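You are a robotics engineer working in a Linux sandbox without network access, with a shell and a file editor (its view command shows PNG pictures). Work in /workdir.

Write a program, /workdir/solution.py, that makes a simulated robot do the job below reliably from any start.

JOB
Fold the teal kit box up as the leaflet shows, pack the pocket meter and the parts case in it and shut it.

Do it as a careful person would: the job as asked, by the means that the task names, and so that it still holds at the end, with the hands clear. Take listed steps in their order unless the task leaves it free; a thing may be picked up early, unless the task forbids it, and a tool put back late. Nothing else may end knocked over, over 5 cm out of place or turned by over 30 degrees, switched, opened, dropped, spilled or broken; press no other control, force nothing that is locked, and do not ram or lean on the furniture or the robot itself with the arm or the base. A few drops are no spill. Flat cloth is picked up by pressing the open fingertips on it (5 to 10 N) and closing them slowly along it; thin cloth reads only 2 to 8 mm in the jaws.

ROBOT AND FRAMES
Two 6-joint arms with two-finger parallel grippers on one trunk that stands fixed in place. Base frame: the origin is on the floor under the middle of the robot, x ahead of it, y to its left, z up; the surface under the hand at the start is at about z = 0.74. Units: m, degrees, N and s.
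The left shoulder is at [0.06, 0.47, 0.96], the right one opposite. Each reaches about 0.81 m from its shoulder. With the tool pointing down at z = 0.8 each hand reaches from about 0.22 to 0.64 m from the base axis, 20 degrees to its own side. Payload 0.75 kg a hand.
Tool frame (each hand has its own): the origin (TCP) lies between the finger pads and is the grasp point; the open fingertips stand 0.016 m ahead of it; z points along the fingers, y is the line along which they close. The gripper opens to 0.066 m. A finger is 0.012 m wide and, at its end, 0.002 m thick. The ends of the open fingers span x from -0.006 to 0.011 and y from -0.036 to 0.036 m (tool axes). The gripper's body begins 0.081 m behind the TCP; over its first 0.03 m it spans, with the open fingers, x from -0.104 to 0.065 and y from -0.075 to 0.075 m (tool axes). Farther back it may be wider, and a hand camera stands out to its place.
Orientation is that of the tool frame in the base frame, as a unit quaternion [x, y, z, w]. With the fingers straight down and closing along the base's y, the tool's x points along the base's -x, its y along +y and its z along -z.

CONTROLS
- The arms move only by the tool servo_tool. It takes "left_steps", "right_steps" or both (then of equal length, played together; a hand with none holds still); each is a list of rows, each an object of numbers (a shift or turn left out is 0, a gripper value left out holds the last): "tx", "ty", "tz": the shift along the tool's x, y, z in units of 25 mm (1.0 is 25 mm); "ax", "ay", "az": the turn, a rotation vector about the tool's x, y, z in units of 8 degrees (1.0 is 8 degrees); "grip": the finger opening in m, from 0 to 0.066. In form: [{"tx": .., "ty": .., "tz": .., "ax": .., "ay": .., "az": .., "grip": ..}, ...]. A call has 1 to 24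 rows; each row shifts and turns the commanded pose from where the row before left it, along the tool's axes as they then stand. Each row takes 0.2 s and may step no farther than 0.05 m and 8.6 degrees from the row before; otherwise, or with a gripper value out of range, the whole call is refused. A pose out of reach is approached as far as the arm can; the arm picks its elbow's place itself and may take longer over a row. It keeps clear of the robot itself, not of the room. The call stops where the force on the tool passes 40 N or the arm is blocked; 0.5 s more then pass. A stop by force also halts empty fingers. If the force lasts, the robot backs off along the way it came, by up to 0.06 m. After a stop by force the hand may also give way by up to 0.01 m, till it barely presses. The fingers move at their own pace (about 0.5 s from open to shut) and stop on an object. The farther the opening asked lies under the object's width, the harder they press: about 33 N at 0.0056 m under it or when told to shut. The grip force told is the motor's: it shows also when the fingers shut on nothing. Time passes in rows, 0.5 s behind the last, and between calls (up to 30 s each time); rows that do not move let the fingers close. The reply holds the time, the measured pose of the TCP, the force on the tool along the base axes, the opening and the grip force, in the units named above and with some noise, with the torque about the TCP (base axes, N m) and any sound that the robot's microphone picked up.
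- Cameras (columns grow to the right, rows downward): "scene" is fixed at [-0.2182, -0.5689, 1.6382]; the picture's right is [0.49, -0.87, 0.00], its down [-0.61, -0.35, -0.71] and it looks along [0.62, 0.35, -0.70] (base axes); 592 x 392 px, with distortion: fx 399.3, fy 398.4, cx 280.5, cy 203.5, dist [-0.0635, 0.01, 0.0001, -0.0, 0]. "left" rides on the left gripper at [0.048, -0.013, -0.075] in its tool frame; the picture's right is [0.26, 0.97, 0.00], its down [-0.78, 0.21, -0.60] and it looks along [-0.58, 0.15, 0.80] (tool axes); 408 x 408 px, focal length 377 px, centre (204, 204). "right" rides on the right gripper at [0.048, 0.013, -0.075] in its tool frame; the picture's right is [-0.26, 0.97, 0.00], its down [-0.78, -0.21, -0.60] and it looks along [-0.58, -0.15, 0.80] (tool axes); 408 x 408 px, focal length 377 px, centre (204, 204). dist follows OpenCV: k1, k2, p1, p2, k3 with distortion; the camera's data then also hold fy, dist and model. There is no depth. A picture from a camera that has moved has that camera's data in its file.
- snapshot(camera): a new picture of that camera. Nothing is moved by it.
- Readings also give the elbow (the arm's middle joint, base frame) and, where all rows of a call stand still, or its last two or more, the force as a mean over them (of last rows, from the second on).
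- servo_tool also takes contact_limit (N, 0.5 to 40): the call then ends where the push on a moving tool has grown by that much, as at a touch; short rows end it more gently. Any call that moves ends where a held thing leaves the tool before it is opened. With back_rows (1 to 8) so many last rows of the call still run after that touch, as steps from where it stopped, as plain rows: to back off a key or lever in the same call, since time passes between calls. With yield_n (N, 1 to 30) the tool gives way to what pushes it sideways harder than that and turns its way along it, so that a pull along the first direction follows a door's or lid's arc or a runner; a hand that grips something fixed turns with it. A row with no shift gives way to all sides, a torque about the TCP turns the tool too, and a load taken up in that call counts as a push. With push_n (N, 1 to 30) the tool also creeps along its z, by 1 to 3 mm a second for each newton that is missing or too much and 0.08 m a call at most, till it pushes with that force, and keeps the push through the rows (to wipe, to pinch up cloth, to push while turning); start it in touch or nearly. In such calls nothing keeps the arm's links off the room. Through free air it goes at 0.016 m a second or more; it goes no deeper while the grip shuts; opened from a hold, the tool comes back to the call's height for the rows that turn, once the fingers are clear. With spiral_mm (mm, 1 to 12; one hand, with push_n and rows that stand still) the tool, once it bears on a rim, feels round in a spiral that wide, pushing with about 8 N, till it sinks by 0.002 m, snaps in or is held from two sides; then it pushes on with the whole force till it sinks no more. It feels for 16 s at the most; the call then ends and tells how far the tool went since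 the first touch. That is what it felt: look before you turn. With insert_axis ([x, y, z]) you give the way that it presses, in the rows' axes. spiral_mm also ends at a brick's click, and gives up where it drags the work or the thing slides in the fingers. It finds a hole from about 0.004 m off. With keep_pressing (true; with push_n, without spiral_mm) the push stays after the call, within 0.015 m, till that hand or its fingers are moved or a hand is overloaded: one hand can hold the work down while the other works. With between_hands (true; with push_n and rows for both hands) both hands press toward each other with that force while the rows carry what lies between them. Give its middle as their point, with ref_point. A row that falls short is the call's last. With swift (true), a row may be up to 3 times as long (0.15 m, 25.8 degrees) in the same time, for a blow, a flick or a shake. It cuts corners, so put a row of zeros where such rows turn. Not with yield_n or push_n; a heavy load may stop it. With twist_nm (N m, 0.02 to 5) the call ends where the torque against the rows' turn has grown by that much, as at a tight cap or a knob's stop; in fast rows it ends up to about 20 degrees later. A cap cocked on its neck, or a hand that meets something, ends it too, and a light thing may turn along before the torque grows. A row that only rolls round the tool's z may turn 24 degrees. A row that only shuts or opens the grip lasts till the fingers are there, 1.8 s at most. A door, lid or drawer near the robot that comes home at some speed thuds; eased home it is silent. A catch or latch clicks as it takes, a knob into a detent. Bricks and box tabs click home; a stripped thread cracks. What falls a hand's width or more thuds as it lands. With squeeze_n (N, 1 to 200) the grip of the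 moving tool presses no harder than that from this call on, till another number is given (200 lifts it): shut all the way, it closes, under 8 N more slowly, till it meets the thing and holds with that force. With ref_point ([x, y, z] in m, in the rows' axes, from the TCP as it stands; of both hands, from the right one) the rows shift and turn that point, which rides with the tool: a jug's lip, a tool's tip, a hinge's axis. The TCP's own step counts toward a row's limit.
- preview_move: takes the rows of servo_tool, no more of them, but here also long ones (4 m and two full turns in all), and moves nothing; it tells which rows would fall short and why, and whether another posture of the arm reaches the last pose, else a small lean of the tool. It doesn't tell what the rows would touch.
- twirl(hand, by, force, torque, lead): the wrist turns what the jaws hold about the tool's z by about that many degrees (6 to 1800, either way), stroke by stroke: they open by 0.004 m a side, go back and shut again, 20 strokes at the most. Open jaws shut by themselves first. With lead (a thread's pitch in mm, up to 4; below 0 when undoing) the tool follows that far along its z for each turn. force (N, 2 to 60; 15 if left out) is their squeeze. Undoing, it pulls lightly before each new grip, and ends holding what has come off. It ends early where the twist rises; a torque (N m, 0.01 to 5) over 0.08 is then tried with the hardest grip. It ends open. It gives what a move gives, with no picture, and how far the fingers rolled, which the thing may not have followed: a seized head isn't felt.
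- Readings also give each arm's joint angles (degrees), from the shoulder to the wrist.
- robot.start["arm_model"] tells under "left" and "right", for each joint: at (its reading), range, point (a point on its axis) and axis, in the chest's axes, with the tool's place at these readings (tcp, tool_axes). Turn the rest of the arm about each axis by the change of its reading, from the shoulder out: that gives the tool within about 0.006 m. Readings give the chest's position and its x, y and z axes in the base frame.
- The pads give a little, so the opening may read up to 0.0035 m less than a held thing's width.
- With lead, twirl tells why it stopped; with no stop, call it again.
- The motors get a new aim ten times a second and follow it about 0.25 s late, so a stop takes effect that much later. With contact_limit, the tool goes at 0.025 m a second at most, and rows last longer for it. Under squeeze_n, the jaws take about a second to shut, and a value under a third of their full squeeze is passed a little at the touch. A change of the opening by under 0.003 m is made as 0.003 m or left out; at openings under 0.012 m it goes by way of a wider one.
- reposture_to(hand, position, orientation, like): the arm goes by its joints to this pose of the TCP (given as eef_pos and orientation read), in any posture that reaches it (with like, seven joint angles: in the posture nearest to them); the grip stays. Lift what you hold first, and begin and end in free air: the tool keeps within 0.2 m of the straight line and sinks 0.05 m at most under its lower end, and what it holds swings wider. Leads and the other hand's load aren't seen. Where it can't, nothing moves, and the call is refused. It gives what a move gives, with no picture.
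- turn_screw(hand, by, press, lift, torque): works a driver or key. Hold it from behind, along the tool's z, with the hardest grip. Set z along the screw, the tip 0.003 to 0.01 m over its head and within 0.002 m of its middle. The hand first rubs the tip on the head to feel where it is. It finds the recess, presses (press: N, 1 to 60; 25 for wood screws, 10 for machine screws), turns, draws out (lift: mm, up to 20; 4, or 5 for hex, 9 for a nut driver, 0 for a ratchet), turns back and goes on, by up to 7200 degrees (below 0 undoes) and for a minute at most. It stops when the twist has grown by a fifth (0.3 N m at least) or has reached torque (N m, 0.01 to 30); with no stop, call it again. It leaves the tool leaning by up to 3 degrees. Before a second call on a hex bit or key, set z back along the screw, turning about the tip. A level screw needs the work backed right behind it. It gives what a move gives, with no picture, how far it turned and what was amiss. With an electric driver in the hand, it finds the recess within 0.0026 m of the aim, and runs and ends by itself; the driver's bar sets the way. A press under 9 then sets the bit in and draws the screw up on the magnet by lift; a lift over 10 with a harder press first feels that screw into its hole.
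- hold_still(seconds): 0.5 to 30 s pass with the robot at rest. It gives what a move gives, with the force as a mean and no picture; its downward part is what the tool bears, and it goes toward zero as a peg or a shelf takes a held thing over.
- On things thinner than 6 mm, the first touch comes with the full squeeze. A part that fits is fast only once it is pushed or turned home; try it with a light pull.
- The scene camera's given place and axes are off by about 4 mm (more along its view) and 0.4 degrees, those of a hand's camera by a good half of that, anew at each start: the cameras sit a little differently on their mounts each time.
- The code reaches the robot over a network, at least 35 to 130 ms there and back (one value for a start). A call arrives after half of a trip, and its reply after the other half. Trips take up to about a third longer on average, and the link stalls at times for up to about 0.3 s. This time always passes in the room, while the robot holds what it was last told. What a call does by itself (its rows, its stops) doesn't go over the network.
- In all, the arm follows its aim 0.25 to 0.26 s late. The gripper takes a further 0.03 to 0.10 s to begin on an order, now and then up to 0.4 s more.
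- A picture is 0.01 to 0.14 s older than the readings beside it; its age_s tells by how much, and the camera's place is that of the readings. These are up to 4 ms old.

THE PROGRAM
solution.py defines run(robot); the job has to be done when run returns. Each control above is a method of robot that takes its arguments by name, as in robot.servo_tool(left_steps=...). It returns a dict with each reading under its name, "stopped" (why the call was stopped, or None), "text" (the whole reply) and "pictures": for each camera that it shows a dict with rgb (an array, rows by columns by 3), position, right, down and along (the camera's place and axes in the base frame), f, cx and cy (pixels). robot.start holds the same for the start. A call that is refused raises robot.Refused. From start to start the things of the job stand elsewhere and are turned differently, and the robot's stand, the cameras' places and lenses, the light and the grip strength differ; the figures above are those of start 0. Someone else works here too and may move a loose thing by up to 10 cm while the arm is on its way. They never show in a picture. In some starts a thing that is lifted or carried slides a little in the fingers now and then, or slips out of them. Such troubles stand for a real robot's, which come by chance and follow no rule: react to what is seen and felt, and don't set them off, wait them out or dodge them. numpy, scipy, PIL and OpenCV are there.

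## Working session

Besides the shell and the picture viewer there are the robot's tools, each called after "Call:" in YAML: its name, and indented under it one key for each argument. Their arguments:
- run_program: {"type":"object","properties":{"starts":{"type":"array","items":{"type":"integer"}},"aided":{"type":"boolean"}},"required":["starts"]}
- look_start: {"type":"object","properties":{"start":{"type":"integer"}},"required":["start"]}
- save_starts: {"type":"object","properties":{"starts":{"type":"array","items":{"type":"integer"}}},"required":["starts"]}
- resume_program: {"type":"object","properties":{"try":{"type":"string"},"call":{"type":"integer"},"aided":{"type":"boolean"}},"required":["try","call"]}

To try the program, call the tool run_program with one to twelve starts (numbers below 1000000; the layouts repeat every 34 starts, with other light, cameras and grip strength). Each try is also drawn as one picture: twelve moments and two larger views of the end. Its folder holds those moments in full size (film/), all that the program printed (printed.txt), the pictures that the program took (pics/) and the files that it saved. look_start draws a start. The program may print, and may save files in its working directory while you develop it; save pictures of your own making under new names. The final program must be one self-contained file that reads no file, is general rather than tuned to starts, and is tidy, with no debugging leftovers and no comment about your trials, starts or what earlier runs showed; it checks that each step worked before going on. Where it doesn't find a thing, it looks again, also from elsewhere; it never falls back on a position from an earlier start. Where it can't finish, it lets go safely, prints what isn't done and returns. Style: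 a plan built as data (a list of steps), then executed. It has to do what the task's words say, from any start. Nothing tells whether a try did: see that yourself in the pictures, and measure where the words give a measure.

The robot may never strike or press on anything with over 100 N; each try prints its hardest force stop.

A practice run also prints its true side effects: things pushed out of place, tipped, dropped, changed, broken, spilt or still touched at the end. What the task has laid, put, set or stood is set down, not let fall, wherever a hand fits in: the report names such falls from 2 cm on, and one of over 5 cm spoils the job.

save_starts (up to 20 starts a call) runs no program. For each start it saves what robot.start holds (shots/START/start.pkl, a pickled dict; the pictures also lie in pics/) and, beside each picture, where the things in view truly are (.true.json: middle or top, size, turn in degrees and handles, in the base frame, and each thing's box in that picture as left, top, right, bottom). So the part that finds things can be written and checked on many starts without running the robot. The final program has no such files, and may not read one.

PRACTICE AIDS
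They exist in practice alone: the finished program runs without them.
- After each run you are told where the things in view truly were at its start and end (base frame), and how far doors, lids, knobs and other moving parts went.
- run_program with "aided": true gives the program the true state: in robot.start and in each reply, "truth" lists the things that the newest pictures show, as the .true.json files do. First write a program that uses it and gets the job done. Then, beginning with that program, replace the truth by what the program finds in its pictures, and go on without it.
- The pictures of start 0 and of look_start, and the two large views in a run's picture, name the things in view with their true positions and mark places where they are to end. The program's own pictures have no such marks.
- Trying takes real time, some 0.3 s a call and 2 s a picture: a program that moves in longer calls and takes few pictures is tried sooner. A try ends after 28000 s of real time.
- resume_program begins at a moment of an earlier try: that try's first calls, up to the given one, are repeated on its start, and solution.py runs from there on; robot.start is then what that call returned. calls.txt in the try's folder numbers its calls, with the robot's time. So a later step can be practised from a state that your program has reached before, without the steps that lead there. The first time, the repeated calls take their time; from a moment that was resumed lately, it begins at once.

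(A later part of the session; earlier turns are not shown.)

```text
truly, parts that move: teal kit box front wall turns from 90 (shut) to 0 (open) degrees: -0 at the start, -0.7 to 90.6 on the way, 89.4 at the end; teal kit box wall top turns from 90 (shut) to 0 (open) degrees: -0 at the start, -0.3 to 98.2 on the way, 88.2 at the end; teal kit box left front ear turns from 90 (shut) to 0 (open) degrees: -0 at the start, -24 to 149.8 on the way, 89.6 at the end; teal kit box inner wall turns from 90 (shut) to 0 (open) degrees: 0 at the start, -0.1 to 108.3 on the way, 91 at the end; teal kit box right back ear turns from 90 (shut) to 0 (open) degrees: 0 at the start, -17.3 to 150.7 on the way, 89.9 at the end; teal kit box back wall turns from 90 (shut) to 0 (open) degrees: -0 at the start, -2.2 to 90.5 on the way, 90.4 at the end; teal kit box right lid wing turns from 90 (shut) to 0 (open) degrees: 0 at the start, 0 to 146.2 on the way, 87.8 at the end; teal kit box left side turns from 90 (shut) to 0 (open) degrees: 0 at the start, 0 to 144.7 on the way, 89.3 at the end
The box is folded, packed and shut.

start 31: the program ran to its end; ended at 1177 s after 409 calls; force stops 0; side effects: none; picture: runs/078_start31/film.png
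truly, at the start (base frame, m): teal kit box middle [0.414, 0.04, 0.742], turned 167.0 degrees; pocket meter middle [0.468, 0.354, 0.748], turned -61.0 degrees; teal kit box inside top [0.414, 0.038, 0.743], turned 167.0 degrees; parts case middle [0.377, -0.39, 0.748], turned 119.0 degrees; teal kit box lid middle [0.366, -0.172, 0.741], turned to 0.1 degrees (shut 90.0, open 0.0); teal kit box right lid wing middle [0.266, -0.152, 0.741], turned to 0.0 degrees (shut 90.0, open 0.0); teal kit box back wall middle [0.389, -0.069, 0.742], turned to -0.1 degrees (shut 90.0, open 0.0); teal kit box right back ear middle [0.281, -0.043, 0.742], turned to -0.0 degrees (shut 90.0, open 0.0); teal kit box lid flap middle [0.343, -0.271, 0.741], turned to -0.0 degrees (shut 90.0, open 0.0); teal kit box left lid wing middle [0.463, -0.198, 0.741], turned to 0.0 degrees (shut 90.0, open 0.0); teal kit box right front ear middle [0.332, 0.174, 0.742], turned to 0.0 degrees (shut 90.0, open 0.0); teal kit box inner wall middle [0.452, 0.202, 0.742], turned to 0.0 degrees (shut 90.0, open 0.0); teal kit box wall top middle [0.446, 0.175, 0.742], turned to 0.0 degrees (shut 90.0, open 0.0); teal kit box left back ear middle [0.498, -0.093, 0.742], turned to -0.0 degrees (shut 90.0, open 0.0); teal kit box front wall middle [0.439, 0.148, 0.742], turned to 0.0 degrees (shut 90.0, open 0.0); teal kit box right side middle [0.306, 0.065, 0.742], turned to -0.0 degrees (shut 90.0, open 0.0)
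truly, at the end (base frame, m): teal kit box middle [0.377, 0.024, 0.741], turned 178.0 degrees; pocket meter middle [0.381, 0.053, 0.751], turned -92.0 degrees; teal kit box inside top [0.377, 0.022, 0.743], turned 178.0 degrees; parts case middle [0.375, -0.018, 0.751], turned 88.0 degrees; orange pulley middle [0.401, 0.475, 0.762], turned 180.0 degrees; pulley rest middle [0.4, 0.475, 0.745], turned -90.0 degrees; teal kit box wall top middle [0.379, 0.107, 0.791], turned to 87.8 degrees (shut 90.0, open 0.0); teal kit box front wall middle [0.379, 0.111, 0.766], turned to 89.4 degrees (shut 90.0, open 0.0); teal kit box back wall middle [0.374, -0.063, 0.766], turned to 90.3 degrees (shut 90.0, open 0.0); teal kit box right back ear middle [0.315, -0.058, 0.766], turned to 89.8 degrees (shut 90.0, open 0.0); teal kit box left back ear middle [0.434, -0.061, 0.766], turned to 89.8 degrees (shut 90.0, open 0.0); teal kit box lid middle [0.377, 0.019, 0.788], turned to 91.4 degrees (shut 90.0, open 0.0); motor parts holder middle [0.475, 0.595, 0.75], turned -90.0 degrees; teal kit box right side middle [0.29, 0.026, 0.766], turned to 89.3 degrees (shut 90.0, open 0.0); teal kit box right lid wing middle [0.294, 0.024, 0.769], turned to 88.1 degrees (shut 90.0, open 0.0); teal kit box left side middle [0.464, 0.021, 0.766], turned to 89.3 degrees (shut 90.0, open 0.0)
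truly, parts that move: teal kit box lid turns from 90 (shut) to 0 (open) degrees: 0.1 at the start, -1.1 to 91.4 on the way, 91.4 at the end; teal kit box right lid wing turns from 90 (shut) to 0 (open) degrees: 0 at the start, 0 to 147.6 on the way, 88.1 at the end; teal kit box back wall turns from 90 (shut) to 0 (open) degrees: -0.1 at the start, -2.1 to 90.5 on the way, 90.3 at the end; teal kit box right back ear turns from 90 (shut) to 0 (open) degrees: -0 at the start, -23.9 to 151.6 on the way, 89.8 at the end; teal kit box lid flap turns from 90 (shut) to 0 (open) degrees: -0 at the start, -17.7 to 136.1 on the way, 88.9 at the end; teal kit box left lid wing turns from 90 (shut) to 0 (open) degrees: 0 at the start, 0 to 145.1 on the way, 87.8 at the end; teal kit box right front ear turns from 90 (shut) to 0 (open) degrees: 0 at the start, -24 to 151.9 on the way, 89.6 at the end; teal kit box inner wall turns from 90 (shut) to 0 (open) degrees: 0 at the start, -0.3 to 108.3 on the way, 91.4 at the end
The box is folded, packed and shut.
```

```bash
cd /workdir; md5sum solution.py; wc -l solution.py src/*.py; ls runs/078_start22 runs/078_start22/film; cat runs/078_start22/printed.txt; tail -80 runs/078_start22/calls.txt
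```

```text
63715237abe91d7efede31096d831180  solution.py
  1809 solution.py
    94 src/a_base.py
   172 src/b_card.py
    81 src/c_arm.py
   150 src/d_eyes.py
   203 src/e_find.py
   312 src/f_bot.py
   150 src/g_look.py
   373 src/h_fold.py
   114 src/i_pack.py
   160 src/j_plan.py
  3618 total
runs/078_start22:
calls.txt
film
film.png
pics
printed.txt
solution.py

runs/078_start22/film:
00_0s.png
01_44s.png
02_83s.png
03_159s.png
04_213s.png
05_299s.png
06_481s.png
07_674s.png
08_887s.png
09_1098s.png
10_1286s.png
11_1450s.png
shut the lid: the move was stopped: stopped in row 19 (right hand): the force on the tool passed its limit at 40 N (the readings are from after the stop); the commanded pose is now the measured one
shut the lid: the move was stopped: stopped in row 13 (right hand): the force on the tool passed its limit at 40 N (the readings are from after the stop); the commanded pose is now the measured one
shut the lid: the move was stopped: stopped in row 13 (right hand): the force on the tool passed its limit at 40 N (the readings are from after the stop); the commanded pose is now the measured one
shut the lid: the move was stopped: stopped in row 13 (right hand): the force on the tool passed its limit at 40 N (the readings are from after the stop); the commanded pose is now the measured one
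shut the lid: the move was stopped: stopped in row 13 (right hand): the force on the tool passed its limit at 40 N (the readings are from after the stop); the commanded pose is now the measured one
Not done: shut the lid
435 1226.9 s servo_tool
436 1232.4 s servo_tool
437 1236.7 s servo_tool
438 1239.2 s servo_tool
439 1242.4 s servo_tool
440 1243.2 s reposture_to
441 1248.7 s servo_tool
442 1249.5 s reposture_to
443 1254.6 s servo_tool
444 1254.7 s snapshot
445 1258.4 s servo_tool
446 1261.1 s servo_tool
447 1261.2 s snapshot
448 1264.4 s servo_tool
449 1265.9 s servo_tool
450 1271.3 s servo_tool
451 1272.3 s servo_tool
452 1274.9 s servo_tool
453 1280.3 s servo_tool
454 1283.4 s servo_tool
455 1285.8 s servo_tool
456 1289.0 s servo_tool
457 1289.9 s reposture_to
458 1295.3 s servo_tool
459 1296.2 s reposture_to
460 1301.2 s servo_tool
461 1301.3 s snapshot
462 1305.1 s servo_tool
463 1307.9 s servo_tool
464 1308.0 s snapshot
465 1311.3 s servo_tool
466 1312.7 s servo_tool
467 1318.2 s servo_tool
468 1319.6 s servo_tool
469 1322.0 s servo_tool
470 1327.5 s servo_tool
471 1330.5 s servo_tool
472 1332.9 s servo_tool
473 1336.2 s servo_tool
474 1337.0 s reposture_to
475 1342.5 s servo_tool
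476 1343.3 s reposture_to
477 1348.4 s servo_tool
478 1348.5 s snapshot
479 1352.4 s servo_tool
480 1355.3 s servo_tool
481 1355.4 s snapshot
482 1358.7 s servo_tool
483 1360.1 s servo_tool
484 1365.5 s servo_tool
485 1367.0 s servo_tool
486 1369.4 s servo_tool
487 1374.9 s servo_tool
488 1378.0 s servo_tool
489 1380.5 s servo_tool
490 1383.7 s servo_tool
491 1384.6 s reposture_to
492 1390.0 s servo_tool
493 1390.8 s reposture_to
494 1395.9 s servo_tool
495 1396.0 s snapshot
496 1399.6 s servo_tool
497 1404.7 s servo_tool
498 1404.8 s snapshot
499 1407.6 s servo_tool
500 1409.0 s servo_tool
501 1414.5 s servo_tool
502 1415.9 s servo_tool
503 1418.4 s servo_tool
504 1423.8 s servo_tool
505 1427.1 s servo_tool
506 1429.5 s servo_tool
507 1432.8 s servo_tool
508 1433.6 s reposture_to
509 1439.0 s servo_tool
510 1440.1 s servo_tool
511 1440.9 s reposture_to
512 1446.0 s servo_tool
513 1446.1 s snapshot
514 1449.7 s servo_tool
```

View /workdir/runs/078_start22/film.png

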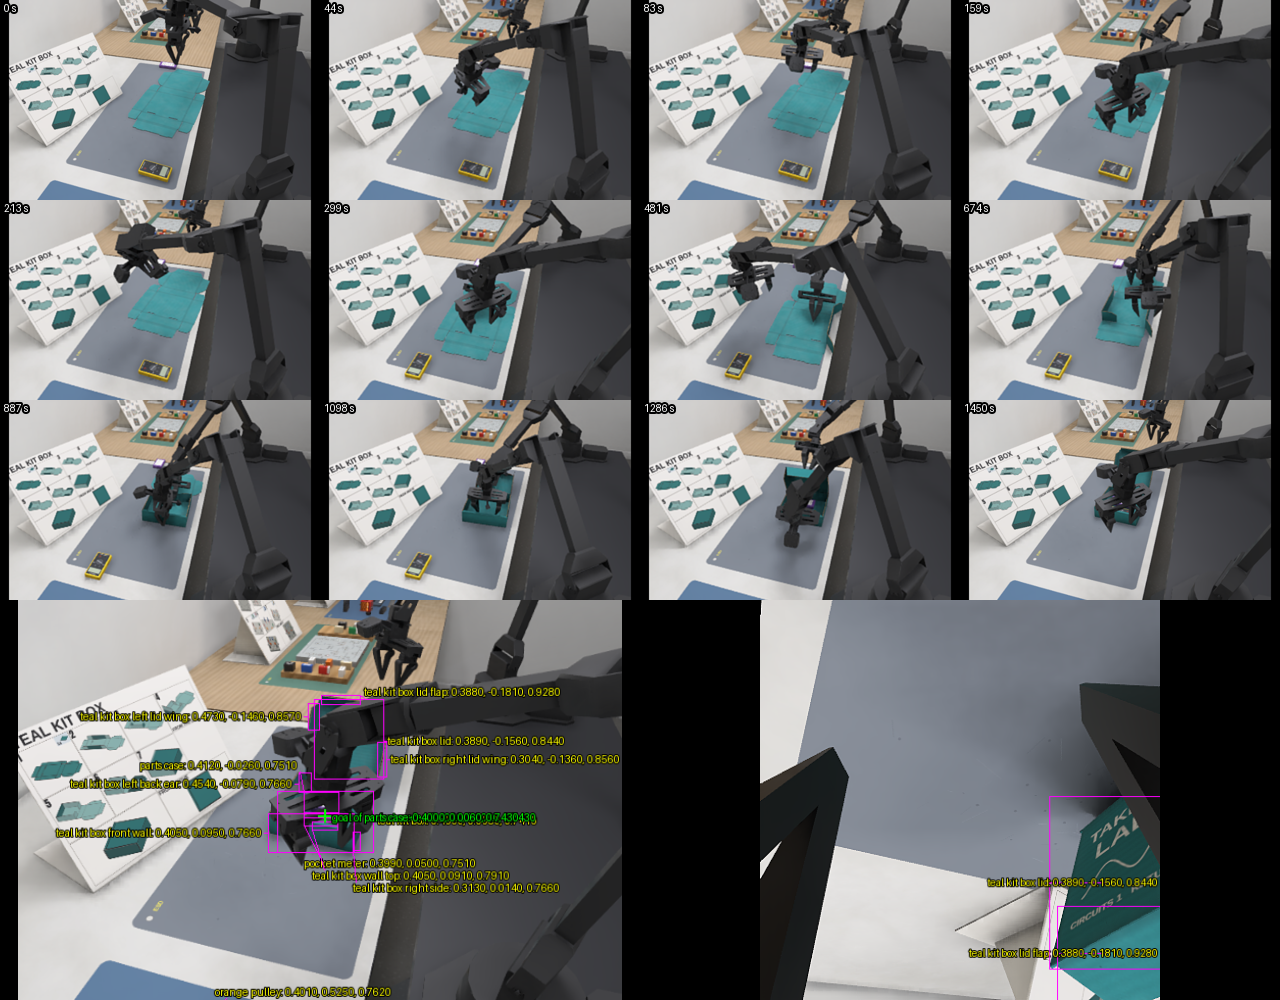

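```bash
cd /workdir; ls runs/078_start22/pics | tail -40; cat src/h_fold.py
```

```text
449_left.json
449_left.png
451_left.json
451_left.png
453_left.json
453_left.png
457_right.json
457_right.png
459_right.json
459_right.png
461_right.json
461_right.png
467_right.json
467_right.png
474_left.json
474_left.png
477_right.json
477_right.png
479_right.json
479_right.png
482_left.json
482_left.png
496_right.json
496_right.png
499_left.json
499_left.png
514_right.json
514_right.png
517_left.json
517_left.png
531_right.json
531_right.png
535_left.json
535_left.png
549_right.json
549_right.png
552_left.json
552_left.png
568_right.json
568_right.png
# ---------------------------------------------------------------- handling the card

Hold = namedtuple('Hold', 'hand spot heading tilt grip force')      # a hand that pins the card down
Grasp = namedtuple('Grasp', 'panel point along run_up', defaults=(0.06,))       # on the flat blank
OUTER, INNER = 1, -1
WALL, WALL_TOP = 49.2, 6.7                                          # heights of the panels
FLAP_GRASP = Grasp('flap', (0, -313.7), (0, 1))
BASE_HOLD = Hold('right', (0, -33, 3), -92, -40, 0, 17)             # with its slimmer side toward the left hand


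class Section:
    """An upright plane across a crease of the base: millimetres outward from it and up from the table."""

    def __init__(self, card, crease, outward):
        self.origin, self.outward = card.at(*crease), card.axes @ (*outward, 0)

    def vector(self, v):
        return self.outward * v[0] + UP * v[1]

    def at(self, point):
        return self.origin + self.vector(point) / 1000

    def way(self, point, lean, opening, force=(0, 0), finger=OUTER):
        """A tool that leans to point inward, with its outer or its inner fingertip on a point."""
        across, half = self.vector(polar(-lean)), finger * opening / 2000
        return Way(self.at(point) - across * half, aim(self.vector(polar(-lean - 90)), across), opening / 1000,
                   self.vector(force), np.array([0, half, 0]))


def chain(*links):
    """The end of links (length, angle) that start at a crease."""
    return (0, HALF_CARD) + sum(length * polar(angle) for length, angle in links)


def pinned(bot, hold):
    """Whether the card is held as asked; any other hold is given up."""
    for hand, arm in bot.arms.items():
        if arm.hold and (arm.hold != hold or np.linalg.norm(arm.tip - bot.card.at(*hold.spot)) > 0.02):
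            bot.release(hand)
    return hold is None or bot.arms[hold.hand].hold == hold


def pin(bot, hold):
    """Have one hand pin the card down."""
    bot.home(OTHER[hold.hand])
    way = Way(bot.card.at(*hold.spot), tool(bot.card.yaw + hold.heading, hold.tilt), hold.grip)
    bot.press_on(hold.hand, bot.choose(hold.hand, either_way_round([way]), first=0.003)[0], hold.force)
    bot.arms[hold.hand].hold, bot.arms[hold.hand].pressing = hold, hold.force


def sweep(card, pose, step):
    """The card on its straight way to another x, y and yaw."""
    change = np.subtract(pose, card.state[:3])
    count = int((np.hypot(*change[:2]) + abs(change[2]) * 0.004) / step) + 2
    return [card.placed(card.state[:3] + change * t) for t in np.linspace(0, 1, count)]


def drag(bot, pose):
    """Slide the blank over the mat under the fingertips of both hands."""
    cards, paths, force = sweep(bot.card, pose, 0.006), {}, 6
    front = (110, 165, 60) if bot.card[ear_name(FAR, FRONT)] < 45 else (110, 165) if bot.card['front wall'] < 20 else (35,)
    back = (-200, -260, -165) if bot.card['back wall'] + bot.card['lid'] < 12 else (-35,)
    pinned(bot, None)
    bot.home('right')
    for hand, spots in (('left', front), ('right', back)):
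        options = [[Way(card.at(x, y, 3), tool(card.yaw - heading * SIDE[hand], tilt), OPEN) for card in cards]
                   for y in spots for x in (0, 42, -42) if x == 0 or abs(y) > 150 or bot.card[side_name(np.sign(x))] < 20
                   for heading, tilt in ((60, 15), (90, 15), (40, 25), (75, 30))]
        ways = bot.choose(hand, options, thin=len(cards) // 3, first=0.0003)
        bot.press_on(hand, ways[0], force)
        onward = unit(ways[-1].tip - ways[0].tip + 1e-9)
        ways.append(shifted(ways[-1], onward * 0.005))          # the fingers slip a little
        paths[hand] = [shifted(on_corner(way), UP * -0.001, force=(0.4 * onward - UP) * force) for way in ways]
    bot.play({hand: ways[1:] for hand, ways in paths.items()})
    bot.card = cards[-1]
    for hand in HANDS:
        bot.rise(hand, 0.08)


def prise(bot, hand, section, length, push, angle):
    """Catch a flat panel's cut edge with one fingertip and lever it up, so that it no longer lies flat."""
    def way(point, force=(0, 0)):
        return section.way(point, 9, 50, force)

    lever = [way(chain((length, a), (HALF_CARD, a - 90)) - (0, 3), polar(a + 90) * min(1, a / 14) * 130 / length - polar(a) * push)
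             for a in np.linspace(0, angle, 15)]
    bot.approach(hand, [way((length + 7, 5))] + lever, UP * 0.035)
    bot.run(hand, [way((length + 7, z), (0, -2)) for z in (2, 0, -2, -3)], 0.6)
    floor = (bot.arms[hand].tip - way((length + 7, 0)).tip)[2] * 1000
    bot.run(hand, [way((length + out, floor - 0.5), (-force, -1.5))
                   for out, force in ((7, 0), (5, 0.5), (3, 1), (1, 2), (-1, 3), (-2, 4), (-2, 5))], 0.6)
    caught = bot.arms[hand].tip - way((length, 0)).tip
    bot.run(hand, [shifted(w, caught) for w in lever], 0.6)
    top = length * polar(angle)
    bot.run(hand, through([way(top + (6, 0)), way((length + 10, top[1]))], 0.03), 0.6)


def prise_side(bot, side):
    prise(bot, 'left', Section(bot.card, (side * 86.5, 50), (side, 0)), 48.9, 5.5, 40)


def prise_front(bot):
    prise(bot, 'left', Section(bot.card, (0, 86.5), (0, 1)), 102.6, 3.5, 45)


def prise_lid(bot):
    prise(bot, 'right', Section(bot.card, (0, -86.5), (0, -1)), 252.6, 2.5, 45)


def overbend(card, name, usual):
    """How far to bend a crease so that it springs back to upright: farther if it has fallen short before."""
    return usual + (np.clip(88 - card[name], 0, 10) if card[name] > 65 else 0)


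def raise_side(bot, side):
    """Sweep a side wall well past upright with one finger and keep it there until the crease has set."""
    name, section = side_name(side), Section(bot.card, (side * 86.5, 50), (side, 0))
    start, top = max(15, bot.card[name] - 5), overbend(bot.card, name, 140 - 2 * side)

    def way(angle, share=1.0, out=0):
        edge = chain((48.9, angle), (HALF_CARD, angle - 90))
        point = edge + 12 * polar(-97) if angle < 83 else edge - 11 * polar(angle)
        force = np.interp(angle, [10, 30, 125, 150], [2, 3, 3, 10]) * polar(90 + max(angle, 80 + angle / 9))
        return section.way((point[0] + out, max(point[1], 3)), 7, np.interp(angle, [50, 120, 150], [50, 22, 4]), force * share)

    forth = [way(angle) for angle in np.linspace(start, top, int((top - start) / 6) + 2)]
    bot.approach('left', [way(start - 12, 0, 8)] + forth, UP * 0.05)
    bot.run('left', forth, 0.45)
    bot.wait(30)
    bot.run('left', [way(*key) for key in zip(np.linspace(top - 12, 74, 7), (0.6, 0.3, 0, 0, 0, 0, 0))], 0.45)
    bot.card = bot.card.bent({name: 87})
    bot.rise('left', 0.05)


def pinching(card, grasp, force=0.0):
    """The way of shut fingers that have a panel between them and push it the way that it folds."""
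    panel = [NAMES.index(grasp.panel)]
    normal = card.turns[panel[0], :, 2]
    return Way(card.points(panel, [grasp.point])[0], aim(card.vectors(panel, [grasp.along])[0], -normal), 0.0, normal * force)


def folding(card, grasp, stations, force=0.0):
    """Ways that carry a pinched panel through stations (angles of creases), and the card at their end."""
    ways = []
    for angles in stations:
        end = card.bent(angles)
        distance = np.linalg.norm(pinching(end, grasp).tip - pinching(card, grasp).tip)
        count = int(max(abs(end.state - card.state).max() / 7, distance / 0.018)) + 1
        ways += [pinching(Card(state), grasp, force) for state in np.linspace(card.state, end.state, count + 1)[1:]]
        card = end
    return ways, card


def bend(bot, hand, grasp, stations, dwell, back, force=0.0, entry=None):
    """Pinch a panel, fold it through stations, wait for the crease to set, ease back and let go."""
    start = pinching(bot.card, grasp)
    forth, card = folding(bot.card, grasp, stations, force)
    ease, card = folding(card, grasp, [back])
    if entry:
        bot.approach(hand, entry + forth, UP * 0.04)
        bot.run(hand, through(entry, 0.008))
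    else:
        bot.approach(hand, [start._replace(grip=0.05)] + forth, start.axes[:, 2] * -grasp.run_up)
    bot.run(hand, [start] * 4)
    if not 0.0005 < bot.arms[hand].width < 0.006:
        raise Trouble(f'the fingers have missed the {grasp.panel}')
    bot.run(hand, forth)
    bot.wait(dwell)
    away = [shifted(ease[-1], ease[-1].axes[:, 2] * -d / 1000, grip=0.03) for d in (0, 0, 0, 10, 25, 40, 55)]
    bot.card = card
    bot.run(hand, ease + away)


def fold_ear(bot, hand, side, end):
    name, wall, seen = ear_name(side, end), side_name(side), bot.card[side_name(side)]
    grasp = Grasp(name, (side * 110, end * 121.3), (-side, 0))
    bot.card = bot.card.bent({wall: max(seen, 89 + side), name: max(bot.card[name], -12)})      # the pinch draws both in
    bend(bot, hand, grasp, [{name: overbend(bot.card, name, 152)}], 10, {name: 95}, 1.5)
    bot.card = bot.card.bent({wall: seen})


def sagging(card):
    """Whether the lid is too low for the gripper to get at its wings and its flap."""
    return card['flap'] < 40 and edge_height(card, 'lid', -299) < 65


def fold_wing(bot, side):
    name = wing_name(side)
    grasp = Grasp(name, (side * 112, -261.7), polar(90 + side * 20), 0.045)
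    if sagging(bot.card):
        return raise_lid(bot)
    bend(bot, 'right', grasp, [{name: overbend(bot.card, name, 152)}], 15, {name: 95})


def fold_flap(bot):
    if sagging(bot.card):
        return raise_lid(bot)
    stations = [{'back wall': 5, 'lid': 0, 'flap': 106}, {'flap': overbend(bot.card, 'flap', 138)}]
    bend(bot, 'right', FLAP_GRASP, stations, 10, {'back wall': 30, 'flap': 85})
    bot.card = bot.card.bent({'back wall': 8, 'lid': 12, 'flap': 82})


def edge_height(card, name, y):
    return (card.points([NAMES.index(name)], [(0, y)])[0, 2] - TABLE) * 1000 - HALF_CARD


def raise_lid(bot):
    """Break in the lid's creases, so that it stands off the table; a low lid is scooped up with one finger."""
    entry, height = None, edge_height(bot.card, 'flap', -339)
    if height < 60:
        section, low = Section(bot.card, (0, -86.5), (0, -1)), np.clip(height / 4.4 - 2, 0, 1.4)
        entry = [section.way(chain((reach, angle)) + (0, 0.5), lean, 40) for reach, angle, lean in (
            (266, low, 45), (240, low, 45), (240, 3, 48), (238, 7, 52), (235, 12, 57), (231, 17, 62), (227, 22, 65))]
        bot.card = bot.card.bent({'back wall': 22, 'lid': 0, 'flap': 0})
    bend(bot, 'right', FLAP_GRASP, [{'back wall': 91, 'lid': 0, 'flap': 0}], 10, {'back wall': 53}, entry=entry)
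    bot.card = bot.card.bent({'back wall': 28, 'lid': 15})


def front_roll(card):
    return min(card['wall top'] + card['inner wall'], 2 * card['front wall'])


def rolling_ways(section, card):
    """The inner finger lifts the front by its inner wall and rolls that over, while the outer one backs the wall."""
    def way(point, lean, opening, force=(0, 0)):
        return section.way(point, lean, opening, force, INNER)

    def behind(wall, roll):
        reach = np.interp(roll, [20, 90, 95, 140], [32, 28, 28, 40]) + (90 - wall) / 20
        return chain((WALL, wall), (WALL_TOP, wall + roll / 2), (reach, wall + roll), (2.5, wall + roll - 90))

    ways, rolled = [], min(90, card['wall top'] + card['inner wall'])
    if card['front wall'] < 25:
        z = np.clip(edge_height(card, 'inner wall', 189) - 7, 2.5, 8)
        ways += [way(point, 45, 0) for point in ((118.5, z + 0.5), (111.5, z), (104.5, z), (97.5, z), (93.5, z + 2.5))]
    for wall in np.arange(10 if ways else min(70, card['front wall'] // 5 * 5 - 15), 91, 5):
        point = behind(wall, max(wall / 4.5, rolled))
        ways.append(way(point, 45, np.clip((point[1] - 20 + rolled / 3) * 0.9, 0, 49), polar(wall + 90) * 2))
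    for roll in np.arange(25, 141, 5):
        point, force = behind(90, roll), polar(180 + roll)
        across = (HALF_CARD, np.interp(roll, [95, 140], [22, 24])) - point
        if roll > 90:
            ways.append(way(point, np.degrees(np.arctan2(-across[1], across[0])), np.linalg.norm(across) - 2, force * 4 - (4, 0)))
        elif roll > rolled:
            ways.append(way(point, 45, 49, force * 4.5))
    return ways + [astride(section, span, z, span, 1.5, 2)
                   for span, z in ((41, 22), (41, 17), (39, 13), (36, 10), (33, 8), (30, 6), (27, 4), (25, 2.5))]


def astride(section, span, z, opening, down=0.0, inward=0.0):
    """The way of upright fingers on both sides of the front, the outer one at its wall if they are span apart."""
    return section.way((HALF_CARD - span / 2, z), 0, 0, (-inward, -down))._replace(grip=opening / 1000)


def roll_front(bot):
    """Stand the front wall up, roll the inner wall down over the ears and close the two walls together."""
    section = Section(bot.card, (0, 86.5), (0, 1))
    ways = rolling_ways(section, bot.card)
    bot.approach('left', ways, UP * 0.04 + section.outward * 0.01)
    bot.clicks = bot.presses = 0
    bot.run('left', ways[1:], 0.4)
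    bot.card = bot.card.bent({'front wall': 90, 'wall top': 80, 'inner wall': 98})
    seat_front(bot, section, 25)


def seat_front(bot, section, span):
    """From astride the front, pinch it together at its foot and stroke the tabs down into their slots."""
    for _ in range(3):
        bot.run('left', [astride(section, span, 2, span, 2)] * 2
                + [astride(section, max(10, width + 3), 3, max(0, width), 1) for width in np.arange(span - 4, -16, -4)], 0.4)
        span = bot.arms['left'].width * 1000 + 8
        if span < 20.5:
            try:
                bot.run('left', [astride(section, 10, 3, 0, 1)] * 4, squeeze_n=3)
                bot.run('left', [astride(section, 10, z, 20) for z in (3, 3, 3, 6, 9, 12)])
                bot.run('left', [astride(section, 10, 12 - 1.5 * k, 0, 2 * k) for k in [0] * 8 + [1, 2, 3, 4, 4]], squeeze_n=5)
            finally:
                bot.run('left', [bot.arms['left'].way._replace(grip=0.02)] * 3, squeeze_n=200)
        if bot.clicks >= 2:
            break
    opening = 30 if span < 20.5 else 66
    bot.run('left', [astride(section, opening - 16, 6, opening)] * 4)
    bot.rise('left', 0.08)


def lock_front(bot):
    """Press on the wall top, so that the tabs click into their slots; after a press in vain they are seated anew."""
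    def way(z, force=0):
        return Way(bot.card.at(0, 81, z), aim(-UP, bot.card.x), 0.05, -UP * force)

    if front_roll(bot.card) < 150:
        pin(bot, BASE_HOLD)
        return roll_front(bot)
    bot.home('right')
    if bot.presses:
        section = Section(bot.card, (0, 86.5), (0, 1))
        bot.approach('left', [astride(section, 19, 8, 44)], UP * 0.07)
        seat_front(bot, section, 20)
    bot.approach('left', [way(57)], UP * 0.03)
    bot.run('left', [way(53 - force / 6, force) for force in (4, 4, 8, 8, 12, 12, 16, 16, 20, 20)])
    bot.card = bot.card.bent({'front wall': 90, 'wall top': 90, 'inner wall': 90})
    bot.presses += 1
    bot.rise('left')


def on_lid(card, wall, lid, reach, force, off=2):
    """The way of shut fingers that push on the lid so far from its crease, or on the back wall if that is negative."""
    section = Section(card, (0, -86.5), (0, -1))
    slope = wall + lid * (reach > 0)
    point = chain((WALL, wall), (reach, slope), (off + 5 * abs(polar(slope - 45)[0]), slope - 90))
    return Way(section.at(point), tool(card.yaw - 95, -45), 0.0, section.vector(polar(slope + 90)) * force)


def at_front(card, y, z, tilt, force):
    """The way of open fingers that come over the front and push toward the back."""
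    return Way(card.at(0, y, z), tool(card.yaw + 90, -tilt), OPEN, card.y * -force)


def strokes(way, card, *keys):
    return [way(card, *key) for start, end in zip(keys, keys[1:]) for key in np.linspace(start, end, 7)[1:]]


def lifting_keys(card):
    """Keys for on_lid, from where the lid stands until its flap is over the front."""
    lid, slope = min(card['lid'], 50), card['back wall'] + card['lid']
    if lid < 24:
        keys = [(36, 22, 152, 1), (58, 33, 150, 1), (80, 25, 130, 1.5), (90, 30, 118, 2), (90, 50, 110, 2)]
    else:                   # a lid that has been bent would bend on too early, and its wings would run into the back ears
        keys = [(35, lid, 110, 1), (50, lid, 30, 2), (62, lid, -4, 3), (90, lid, -8, 6), (90, lid + 4, 8, 6),
                (90, 56, 30, 5), (90, 62, 60, 3)]
    slopes, reaches = np.array([(key[0] + key[1], key[2]) for key in keys]).T
    return [(card['back wall'], card['lid'], np.interp(slope, slopes, reaches), 0),
            *(key for key, later in zip(keys, slopes > slope + 8) if later), (90, 67, 104, 2.5)]


TUCKED = (90, 82, 104, 3)


def tuck_lid(bot):
    """Lift the lid from behind while the left fingers stop the box; these then guide the flap in behind the front."""
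    card, keys = bot.card, lifting_keys(bot.card)
    stop, pushed = (93, 38, 45, 0), (73, 61, 30, 3)
    push = strokes(at_front, card, stop, (104, 61, 30, 0), (88, 61, 30, 1), pushed)
    lift, under = strokes(on_lid, card, *keys), on_lid(card, *keys[0], 35)
    outside = shifted(under, card.y * -0.04)
    bot.home('right')
    bot.approach('left', [at_front(card, *stop)] + push, card.y * 0.03 + UP * 0.03, 0.01)
    bot.arms['left'].hold, bot.arms['left'].pressing = 'stop', 0
    bot.approach('right', [outside] + lift, card.y * -0.02 + UP * 0.1, 0.01)
    bot.run('right', through([outside, under, on_lid(card, *keys[0], 12)], 0.012) + lift, 0.3)
    bot.card, bot.arms['left'].hold = card.bent({'back wall': 50, 'lid': 44}), None
    bot.run('left', push)
    bot.play({'left': strokes(at_front, card, pushed, (74, 60, 30, 3), (80, 60, 35, 2)),
              'right': strokes(on_lid, card, keys[-1], (90, 76, 104, 3), TUCKED)})
    bot.move('left', at_front(card, 125, 100, 35, 0), 0.008)
    if bot.arms['right'].tip[2] > on_lid(card, *TUCKED).tip[2] + 0.004:
        raise Trouble('the flap has not gone in behind the front')


def shut_lid(bot):
    """Tuck the lid in unless it is so already, and keep it pressed home until its creases have set."""
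    bot.look(View('left', (0, 45, 30), -70, 25, 0.28))
    card = bot.card
    if card['back wall'] + card['lid'] < 160:
        tuck_lid(bot)
    else:
        bot.home('left')
        bot.approach('right', [on_lid(card, *TUCKED, 6)], UP * 0.05, 0.01)
    bot.run('right', strokes(on_lid, card, TUCKED, (90, 89.5, 114, 4)))
    bot.wait(30)
    bot.card = card.bent({'back wall': 90, 'lid': 90, 'flap': 90, wing_name(FAR): 90, wing_name(NEAR): 90})
    bot.rise('right', 0.1)
```

```bash
cd /workdir; cat src/j_plan.py src/g_look.py
```

```text
# ---------------------------------------------------------------- the plan
# A step: what to look at, how far its goal is missed (up to 1 is good), the action and how often to try it,
# where the blank has to lie for that and which hand holds it down.

Step = namedtuple('Step', 'text look miss act tries place hold', defaults=(4, None, None))
NEAR_PLACE, FAR_PLACE, LAST_PLACE = PLACES = [(0.396, 0.1, 0), (0.358, 0.1, 0), (0.372, 0.02, 0)]
BERTHS = {'pocket meter': 28, 'parts case': -39}                # Y in the box


def does(function, *arguments):
    return lambda bot: function(bot, *arguments)


def seeing(view, *scans):
    return does(Worker.look, view, scans)


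def scan(name, low, high, step=5):
    return [{name: angle} for angle in np.arange(low, high + 1, step)]


def at_least(measure, least, slack):
    """A goal that is met at least, and will do up to slack under it."""
    return lambda bot: 1 + (least - measure(bot.card)) / slack


def bent(name, least, slack):
    return at_least(lambda card: card[name], least, slack)


def off_place(bot, pose):
    return max(abs(bot.card.state[:3] - pose) / (0.01, 0.02, 3))


SEEING_ITEM = {name: does(Worker.look_for, name) for name in ITEMS}


def clearing_steps(poses, lane):
    return [Step(f'put the {name} out of the way', SEEING_ITEM[name],
                 does(in_the_way, name, poses, lane), does(park, name, poses, lane)) for name in ITEMS]


def placing_step(place):
    return Step('slide the blank within reach', seeing(View('left', (0, 30, 0), -90, 20, 0.36)),
                does(off_place, place), does(drag, place), 6)


def side_steps(side, place):
    name, hold = side_name(side), Hold('right', (-20 * side, -15, 3), 85 + 7 * side, 45, 0, 20)
    look = seeing(View('left', (side * 100, 70, 10), -90 - side * 100, 30 - 5 * side, 0.26),
                  scan(name, 0, 110), *(scan(ear_name(side, end), -40, 20) for end in (FRONT, BACK)))
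    return [Step(f'prise up the {name}', look, bent(name, 9, 2), does(prise_side, side), 8, place, hold),
            Step(f'raise the {name}', look, bent(name, 83.5, 3), does(raise_side, side), 4, place, hold)]


def ear_steps(hold, view, end):
    look = seeing(view, *(scan(ear_name(side, end), -42, 120, 6) for side in (FAR, NEAR)))
    return [Step(f'fold in the {ear_name(side, end)}', look, bent(ear_name(side, end), 85, 4),
                 does(fold_ear, view.hand, side, end), 4, LAST_PLACE, hold) for side in (FAR, NEAR)]


def front_steps():
    held = LAST_PLACE, BASE_HOLD
    look = seeing(View('left', (0, 120, 15), -30, 35, 0.28),
                  [{'front wall': wall, 'wall top': roll / 2, 'inner wall': roll / 2}
                   for wall in (0, 3, 6, 10, 15, 20, 30, 40, 50, 60, 70, 80, 90) for roll in (0, 8, 16, 30, 50, 70, 90, 120, 150, 180)])
    return [Step('prise up the front', look, at_least(lambda card: edge_height(card, 'inner wall', 189), 8, 2), prise_front, 8, *held),
            Step('roll the front over the ears', look, at_least(front_roll, 160, 5), roll_front, 4, *held),
            Step('lock the front', look, lambda bot: 0 if bot.presses and bot.clicks >= 2 else 3, lock_front, 6)]


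def lid_scan(slopes):
    return [{'back wall': slope * share, 'lid': slope * (1 - share)} for slope in slopes for share in (0.1, 0.4, 0.7, 1)]


def lid_steps():
    held = LAST_PLACE, Hold('left', (0, 28, 3), -90, 12, OPEN, 12)
    edge = seeing(View('right', (0, -250, 20), 90, 35, 0.33), lid_scan((0, 2, 4, 7, 10, 15, 20, 27, 35, 42, 50, 60)))
    whole = seeing(View('right', (0, -215, 65), 90, 20, 0.3), lid_scan(range(0, 60, 5)),
                   *(scan(wing_name(side), -20, 110) for side in (FAR, NEAR)), scan('flap', -30, 110))
    return [Step('prise up the lid', edge, at_least(lambda card: edge_height(card, 'flap', -339), 8, 2), prise_lid, 8, *held),
            Step('raise the lid', whole, at_least(lambda card: edge_height(card, 'lid', -299), 85, 20), raise_lid, 4, *held),
            *(Step(f'fold in the {wing_name(side)}', whole, bent(wing_name(side), 84, 4), does(fold_wing, side), 4, *held)
              for side in (FAR, NEAR)),
            Step('fold in the flap', whole, bent('flap', 77, 4), fold_flap, 4, *held)]


def packing_step(name, y):
    def look(bot):
        bot.look(View('left', (0, 0, 20), -70, 20, 0.34))
        bot.look_for(name)

    return Step(f'pack the {name}', look, does(off_berth, name, y), does(pack, name, y), 6)


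def shutting_step():
    look = seeing(View('right', (0, -70, 50), 35, 30, 0.4),
                  [{'back wall': wall, 'lid': lid} for wall in (0, 10, 20, 35, 50, 60, 70, 80, 90) for lid in range(0, 91, 10)])
    shut = at_least(lambda card: min(card['back wall'] + card['lid'] - 90, card['back wall'] + 3), 86, 2)
    return Step('shut the lid', look, shut, shut_lid, 5)


PLAN = [Step('find the blank', Worker.survey, lambda bot: 3 * (not bot.calibrated), lambda bot: None, 2),
        *(Step(f'find the {name}', SEEING_ITEM[name], lambda bot: 0, None, 2) for name in reversed(ITEMS)),
        *clearing_steps([NEAR_PLACE], False),
        placing_step(NEAR_PLACE),
        *clearing_steps(PLACES, True),
        *side_steps(NEAR, NEAR_PLACE),
        placing_step(FAR_PLACE),
        *side_steps(FAR, FAR_PLACE),
        placing_step(LAST_PLACE),
        *ear_steps(Hold('right', (0, -200, 3), 60, 15, OPEN, 10), View('left', (0, 100, 20), -90, 25, 0.3), FRONT),
        *ear_steps(Hold('left', (0, 165, 3), -60, 15, OPEN, 10), View('right', (0, -100, 20), 90, 25, 0.3), BACK),
        *front_steps(),
        *lid_steps(),
        *(packing_step(name, y) for name, y in BERTHS.items()),
        shutting_step()]


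def perform(bot, step):
    """Look, and slide, pin or act, until the step's goal is seen; tell whether it was."""
    tries, leeway = 0, 2.5
    for _ in range(step.tries + 7):
        try:
            if step.look not in bot.seen:
                step.look(bot)
                bot.seen.add(step.look)
            miss = step.miss(bot)
            if miss <= 1 or tries == step.tries:
                return miss <= 2
            bot.seen.clear()
            if step.place and off_place(bot, step.place) > leeway:
                drag(bot, step.place)
            elif not pinned(bot, step.hold):
                pin(bot, step.hold)
            else:
                tries += 1
                step.act(bot)
        except (Trouble, bot.robot.Refused) as trouble:
            print(f'{step.text}: {trouble}')
            bot.seen.clear()
            bot.withdraw()
            leeway = 1.2
    return False


def run(robot):
    bot = Worker(robot)
    for index, step in enumerate(PLAN):
        if not perform(bot, step):
            print('Not done:', '; '.join(step.text for step in PLAN[index:]))
            break
    else:
        print('The box is folded, packed and shut.')
    for hand in HANDS:
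        try:
            bot.release(hand)
            bot.home(hand)
        except (Trouble, robot.Refused) as trouble:
            print(f'the {hand} hand stays where it is: {trouble}')
# ---------------------------------------------------------------- looking

# A hand camera's view: the point of the box frame, the heading and slant of the line of sight, and its length.
View = namedtuple('View', 'hand target heading slant distance')
CALIBRATION_VIEWS = [View('left', (0, 90, 0), -90, 10, 0.32), View('left', (-50, 90, 0), -130, 35, 0.25),
                     View('left', (50, 80, 0), -30, 35, 0.25), View('left', (0, 110, 0), -90, 45, 0.26),
                     View('left', (0, 60, 0), 120, 15, 0.28), View('left', (40, 100, 0), -60, 15, 0.23),
                     View('right', (0, -150, 0), 90, 10, 0.34), View('right', (-50, -130, 0), 130, 35, 0.25),
                     View('right', (60, -130, 0), 30, 35, 0.25), View('right', (0, -120, 0), 90, 45, 0.28),
                     View('right', (0, -240, 0), -120, 15, 0.28), View('right', (40, -250, 0), 60, 20, 0.24)]


class Worker(Mover):
    """The arms together with what their cameras have seen."""

    def __init__(self, robot):
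        super().__init__(robot)
        self.items = {}                 # name: x, y and yaw
        self.calibrated = False
        self.seen = set()               # the looks taken since anything was last touched
        self.whites = {camera: [] for camera in (*HANDS, 'scene')}
        self.mounts = {hand: Picture(robot.start['pictures'][hand], [], hand, arm.q).mount for hand, arm in self.arms.items()}

    def snapshot(self, hand=None):
        """A picture of a hand's camera at rest, or of the scene camera."""
        data = self.robot.snapshot(camera=hand or 'scene')['pictures'][hand or 'scene']
        if hand is None:
            return Picture(data, self.whites['scene'])
        eye, axes = camera_of(data)
        axes = axes @ self.mounts[hand].axes.T
        q = inverse(hand, eye - axes @ (self.mounts[hand].eye + TIP), axes)
        picture = Picture(data, self.whites[hand], hand, q, self.arms[hand].width)
        picture.camera = picture.placed(self.arms[hand].error)
        return picture

    def view(self, hand, target, heading, slant, distance, unlike=()):
        """A picture of a point along a line of sight, from the nearest posture or one unlike earlier ones."""
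        arm, mount = self.arms[hand], self.mounts[hand]
        sight = rot_z(heading) @ rot_y(-slant) @ -UP
        in_tool = aim(mount.axes @ (0, -0.05, 1), np.array([0, 1.0, 0]))
        options = []
        for spin in range(0, 360, 20):
            axes = aim(sight, rot_z(heading)[:, 1]) @ rot_z(spin) @ in_tool.T
            options.append([Way(target - sight * distance - axes @ mount.eye, axes, OPEN)])

        def cost(qs):
            if len(unlike):
                return -min(np.linalg.norm(qs[0] - q) for q in unlike) / 2e4
            return max(abs(qs[0] - arm.q) / JOINT_STEP) / 3e3 + strain(qs)

        self.fly(hand, self.choose(hand, options, True, cost)[0])
        return self.snapshot(hand)

    def card_view(self, view, unlike=()):
        target = self.card.at(*view.target)
        if not self.calibrated:
            target[0] = np.clip(target[0], 0.33, 0.5)
        return self.view(view.hand, target, self.card.yaw + view.heading, view.slant, view.distance, unlike)

    def find_card(self, pictures, shapes=({},), yaw_span=30):
        """Search for the card's silhouette in any of some shapes (angles of creases); tell how well it fits."""
        card, _ = max((search_card(self.card.bent(angles), pictures, 0.24, yaw_span, 0.016) for angles in shapes),
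                      key=lambda entry: entry[1])
        self.card, share = search_card(card, pictures, 0.02, 6, 0.004)
        return share

    def survey(self):
        """Find the flat blank and calibrate both hands on it."""
        for hand in HANDS:
            self.home(hand)
        pictures = [self.snapshot()]
        if self.find_card(pictures, yaw_span=60) < 0.6:
            for hand in HANDS:
                pictures.append(self.view(hand, np.array([0.42, 0.08 * SIDE[hand], TABLE]), -60 * SIDE[hand], 20, 0.42))
                self.home(hand)
            self.find_card(pictures, yaw_span=60)
        views, shifts = [], {hand: [] for hand in HANDS}
        for view in CALIBRATION_VIEWS:
            self.home(OTHER[view.hand])
            try:
                picture = self.card_view(view, [picture.q for picture, _ in views if picture.hand == view.hand])
            except Trouble:
                continue
            shifts[view.hand].append(picture.mount_shift(self.arms[view.hand].width))
            matches = register(picture, self.card)
            if matches:
                views.append((picture, matches))
        while all(sum(picture.hand == hand for picture, _ in views) >= 4 for hand in HANDS):
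            card, errors, misfits = calibrate(views, self.card, {hand: np.median(shifts[hand], axis=0) for hand in HANDS})
            if misfits.max() < 1:
                if all(max(abs(error[:9] / ERROR_SIGMA[:9])) < 4.5 for error in errors.values()):
                    self.card, self.calibrated = card, True
                    for hand, arm in self.arms.items():
                        arm.error = errors[hand]
                return
            del views[misfits.argmax()]

    def look(self, view, scans=()):
        """Update the card's state from a view; where it is not made out, search for it and look from elsewhere."""
        if not self.arms[OTHER[view.hand]].hold:
            self.home(OTHER[view.hand])
        best = Sighting(self.card, 0)
        shapes = [{}] + (scans[0][::len(scans[0]) // 8 + 1] if scans else [])
        for heading, slant, farther in ((0, 0, 0), (30, 5, 0.03), (-30, 5, 0.03), (0, -15, 0.06)):
            try:
                picture = self.card_view(view._replace(heading=view.heading + heading, slant=view.slant + slant,
                                                       distance=view.distance + farther))
            except Trouble:
                continue
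            for search in (False, True):
                if search:
                    self.find_card([picture, self.snapshot()], shapes)
                best = max(best, track(picture, self.arms[view.hand].error, self.card, scans), key=lambda s: s.share)
                if best.share > 0.62:
                    self.card = best.card
                if best.share > 0.79:
                    return
        if best.share < 0.62:
            raise Trouble('the box cannot be made out')

    def look_for(self, name):
        """Find an item: where it was last, where the scene camera shows its colour, then all over the bench."""
        def places():
            if name in self.items:
                yield self.items[name][:2]
            for pose, _ in item_blobs(self.snapshot(), name)[:2]:
                yield pose[:2]
            usual = 1 if name == 'pocket meter' else -1
            yield from (np.array([x, y * usual]) for y in (0.35, 0.12, 0.55, -0.12, -0.35) for x in (0.34, 0.52))

        for place in places():
            for distance in (0.3, 0.26):
                hand = 'left' if place[1] > 0 else 'right'
                try:
                    self.home(OTHER[hand])
                    reach = place - shoulder(hand)[:2]
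                    picture = self.view(hand, np.r_[place, TABLE], np.degrees(np.arctan2(reach[1], reach[0])),
                                        np.interp(np.linalg.norm(reach), [0.35, 0.6], [5, 25]), distance)
                except Trouble:
                    break
                pose, blobs = fit_item(picture, name), item_blobs(picture, name)
                if pose is not None:
                    self.items[name] = pose
                    return
                if not blobs:
                    break
                place = blobs[0][0][:2]
        raise Trouble(f'the {name} is nowhere to be seen')
```

```bash
cd /workdir; cat mont; ls runs/078_start22/pics/*.png | tail -32 | xargs -n1 basename | tr '\n' ' '; python3 - <<'E'
import glob,cv2,numpy as np
fs=sorted(glob.glob('/workdir/runs/078_start22/pics/*.png'))[-24:]
ims=[]
for f in fs:
    im=cv2.imread(f); im=cv2.resize(im,(306,306)); cv2.putText(im,f.split('/')[-1],(4,16),0,0.5,(0,255,255),1); ims.append(im)
rows=[np.hstack(ims[i:i+6]) for i in range(0,24,6)]
cv2.imwrite('/workdir/view/a.png',np.vstack(rows))
E
```

```text
#!/usr/bin/env python3
# mont [run] pattern... : tile pictures of a run into view/a.png
import sys,glob,os,cv2,numpy as np
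args=sys.argv[1:]; scale=1.0; cols=3
while args and args[0].startswith('-'):
    if args[0]=='-s': scale=float(args[1])
    if args[0]=='-c': cols=int(args[1])
    args=args[2:]
d=sorted(glob.glob('/workdir/runs/*_start*'))[-1]
if args and '_start' in args[0]: d='/workdir/runs/'+args[0]; args=args[1:]
fs=[f for a in (args or ['pics/*.png']) for f in sorted(glob.glob(d+'/'+a))]
ims=[]
for f in fs:
    im=cv2.resize(cv2.imread(f),None,fx=scale,fy=scale,interpolation=cv2.INTER_CUBIC if scale>1 else cv2.INTER_AREA); cv2.putText(im,os.path.basename(f)[:-4],(4,14),0,0.45,(0,255,255),1); ims.append(im)
H=max(i.shape[0] for i in ims); W=max(i.shape[1] for i in ims); cols=min(cols,len(ims)); rows=-(-len(ims)//cols)
o=np.zeros((H*rows,W*cols,3),np.uint8)
for k,i in enumerate(ims): o[k//cols*H:k//cols*H+i.shape[0],k%cols*W:k%cols*W+i.shape[1]]=i
cv2.imwrite('/workdir/view/a.png',o); print(len(ims),o.shape)
382_right.png 390_right.png 392_right.png 402_right.png 411_right.png 419_right.png 428_right.png 432_left.png 434_left.png 436_left.png 438_left.png 443_left.png 449_left.png 451_left.png 453_left.png 457_right.png 459_right.png 461_right.png 467_right.png 474_left.png 477_right.png 479_right.png 482_left.png 496_right.png 499_left.png 514_right.png 517_left.png 531_right.png 535_left.png 549_right.png 552_left.png 568_right.png 
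```

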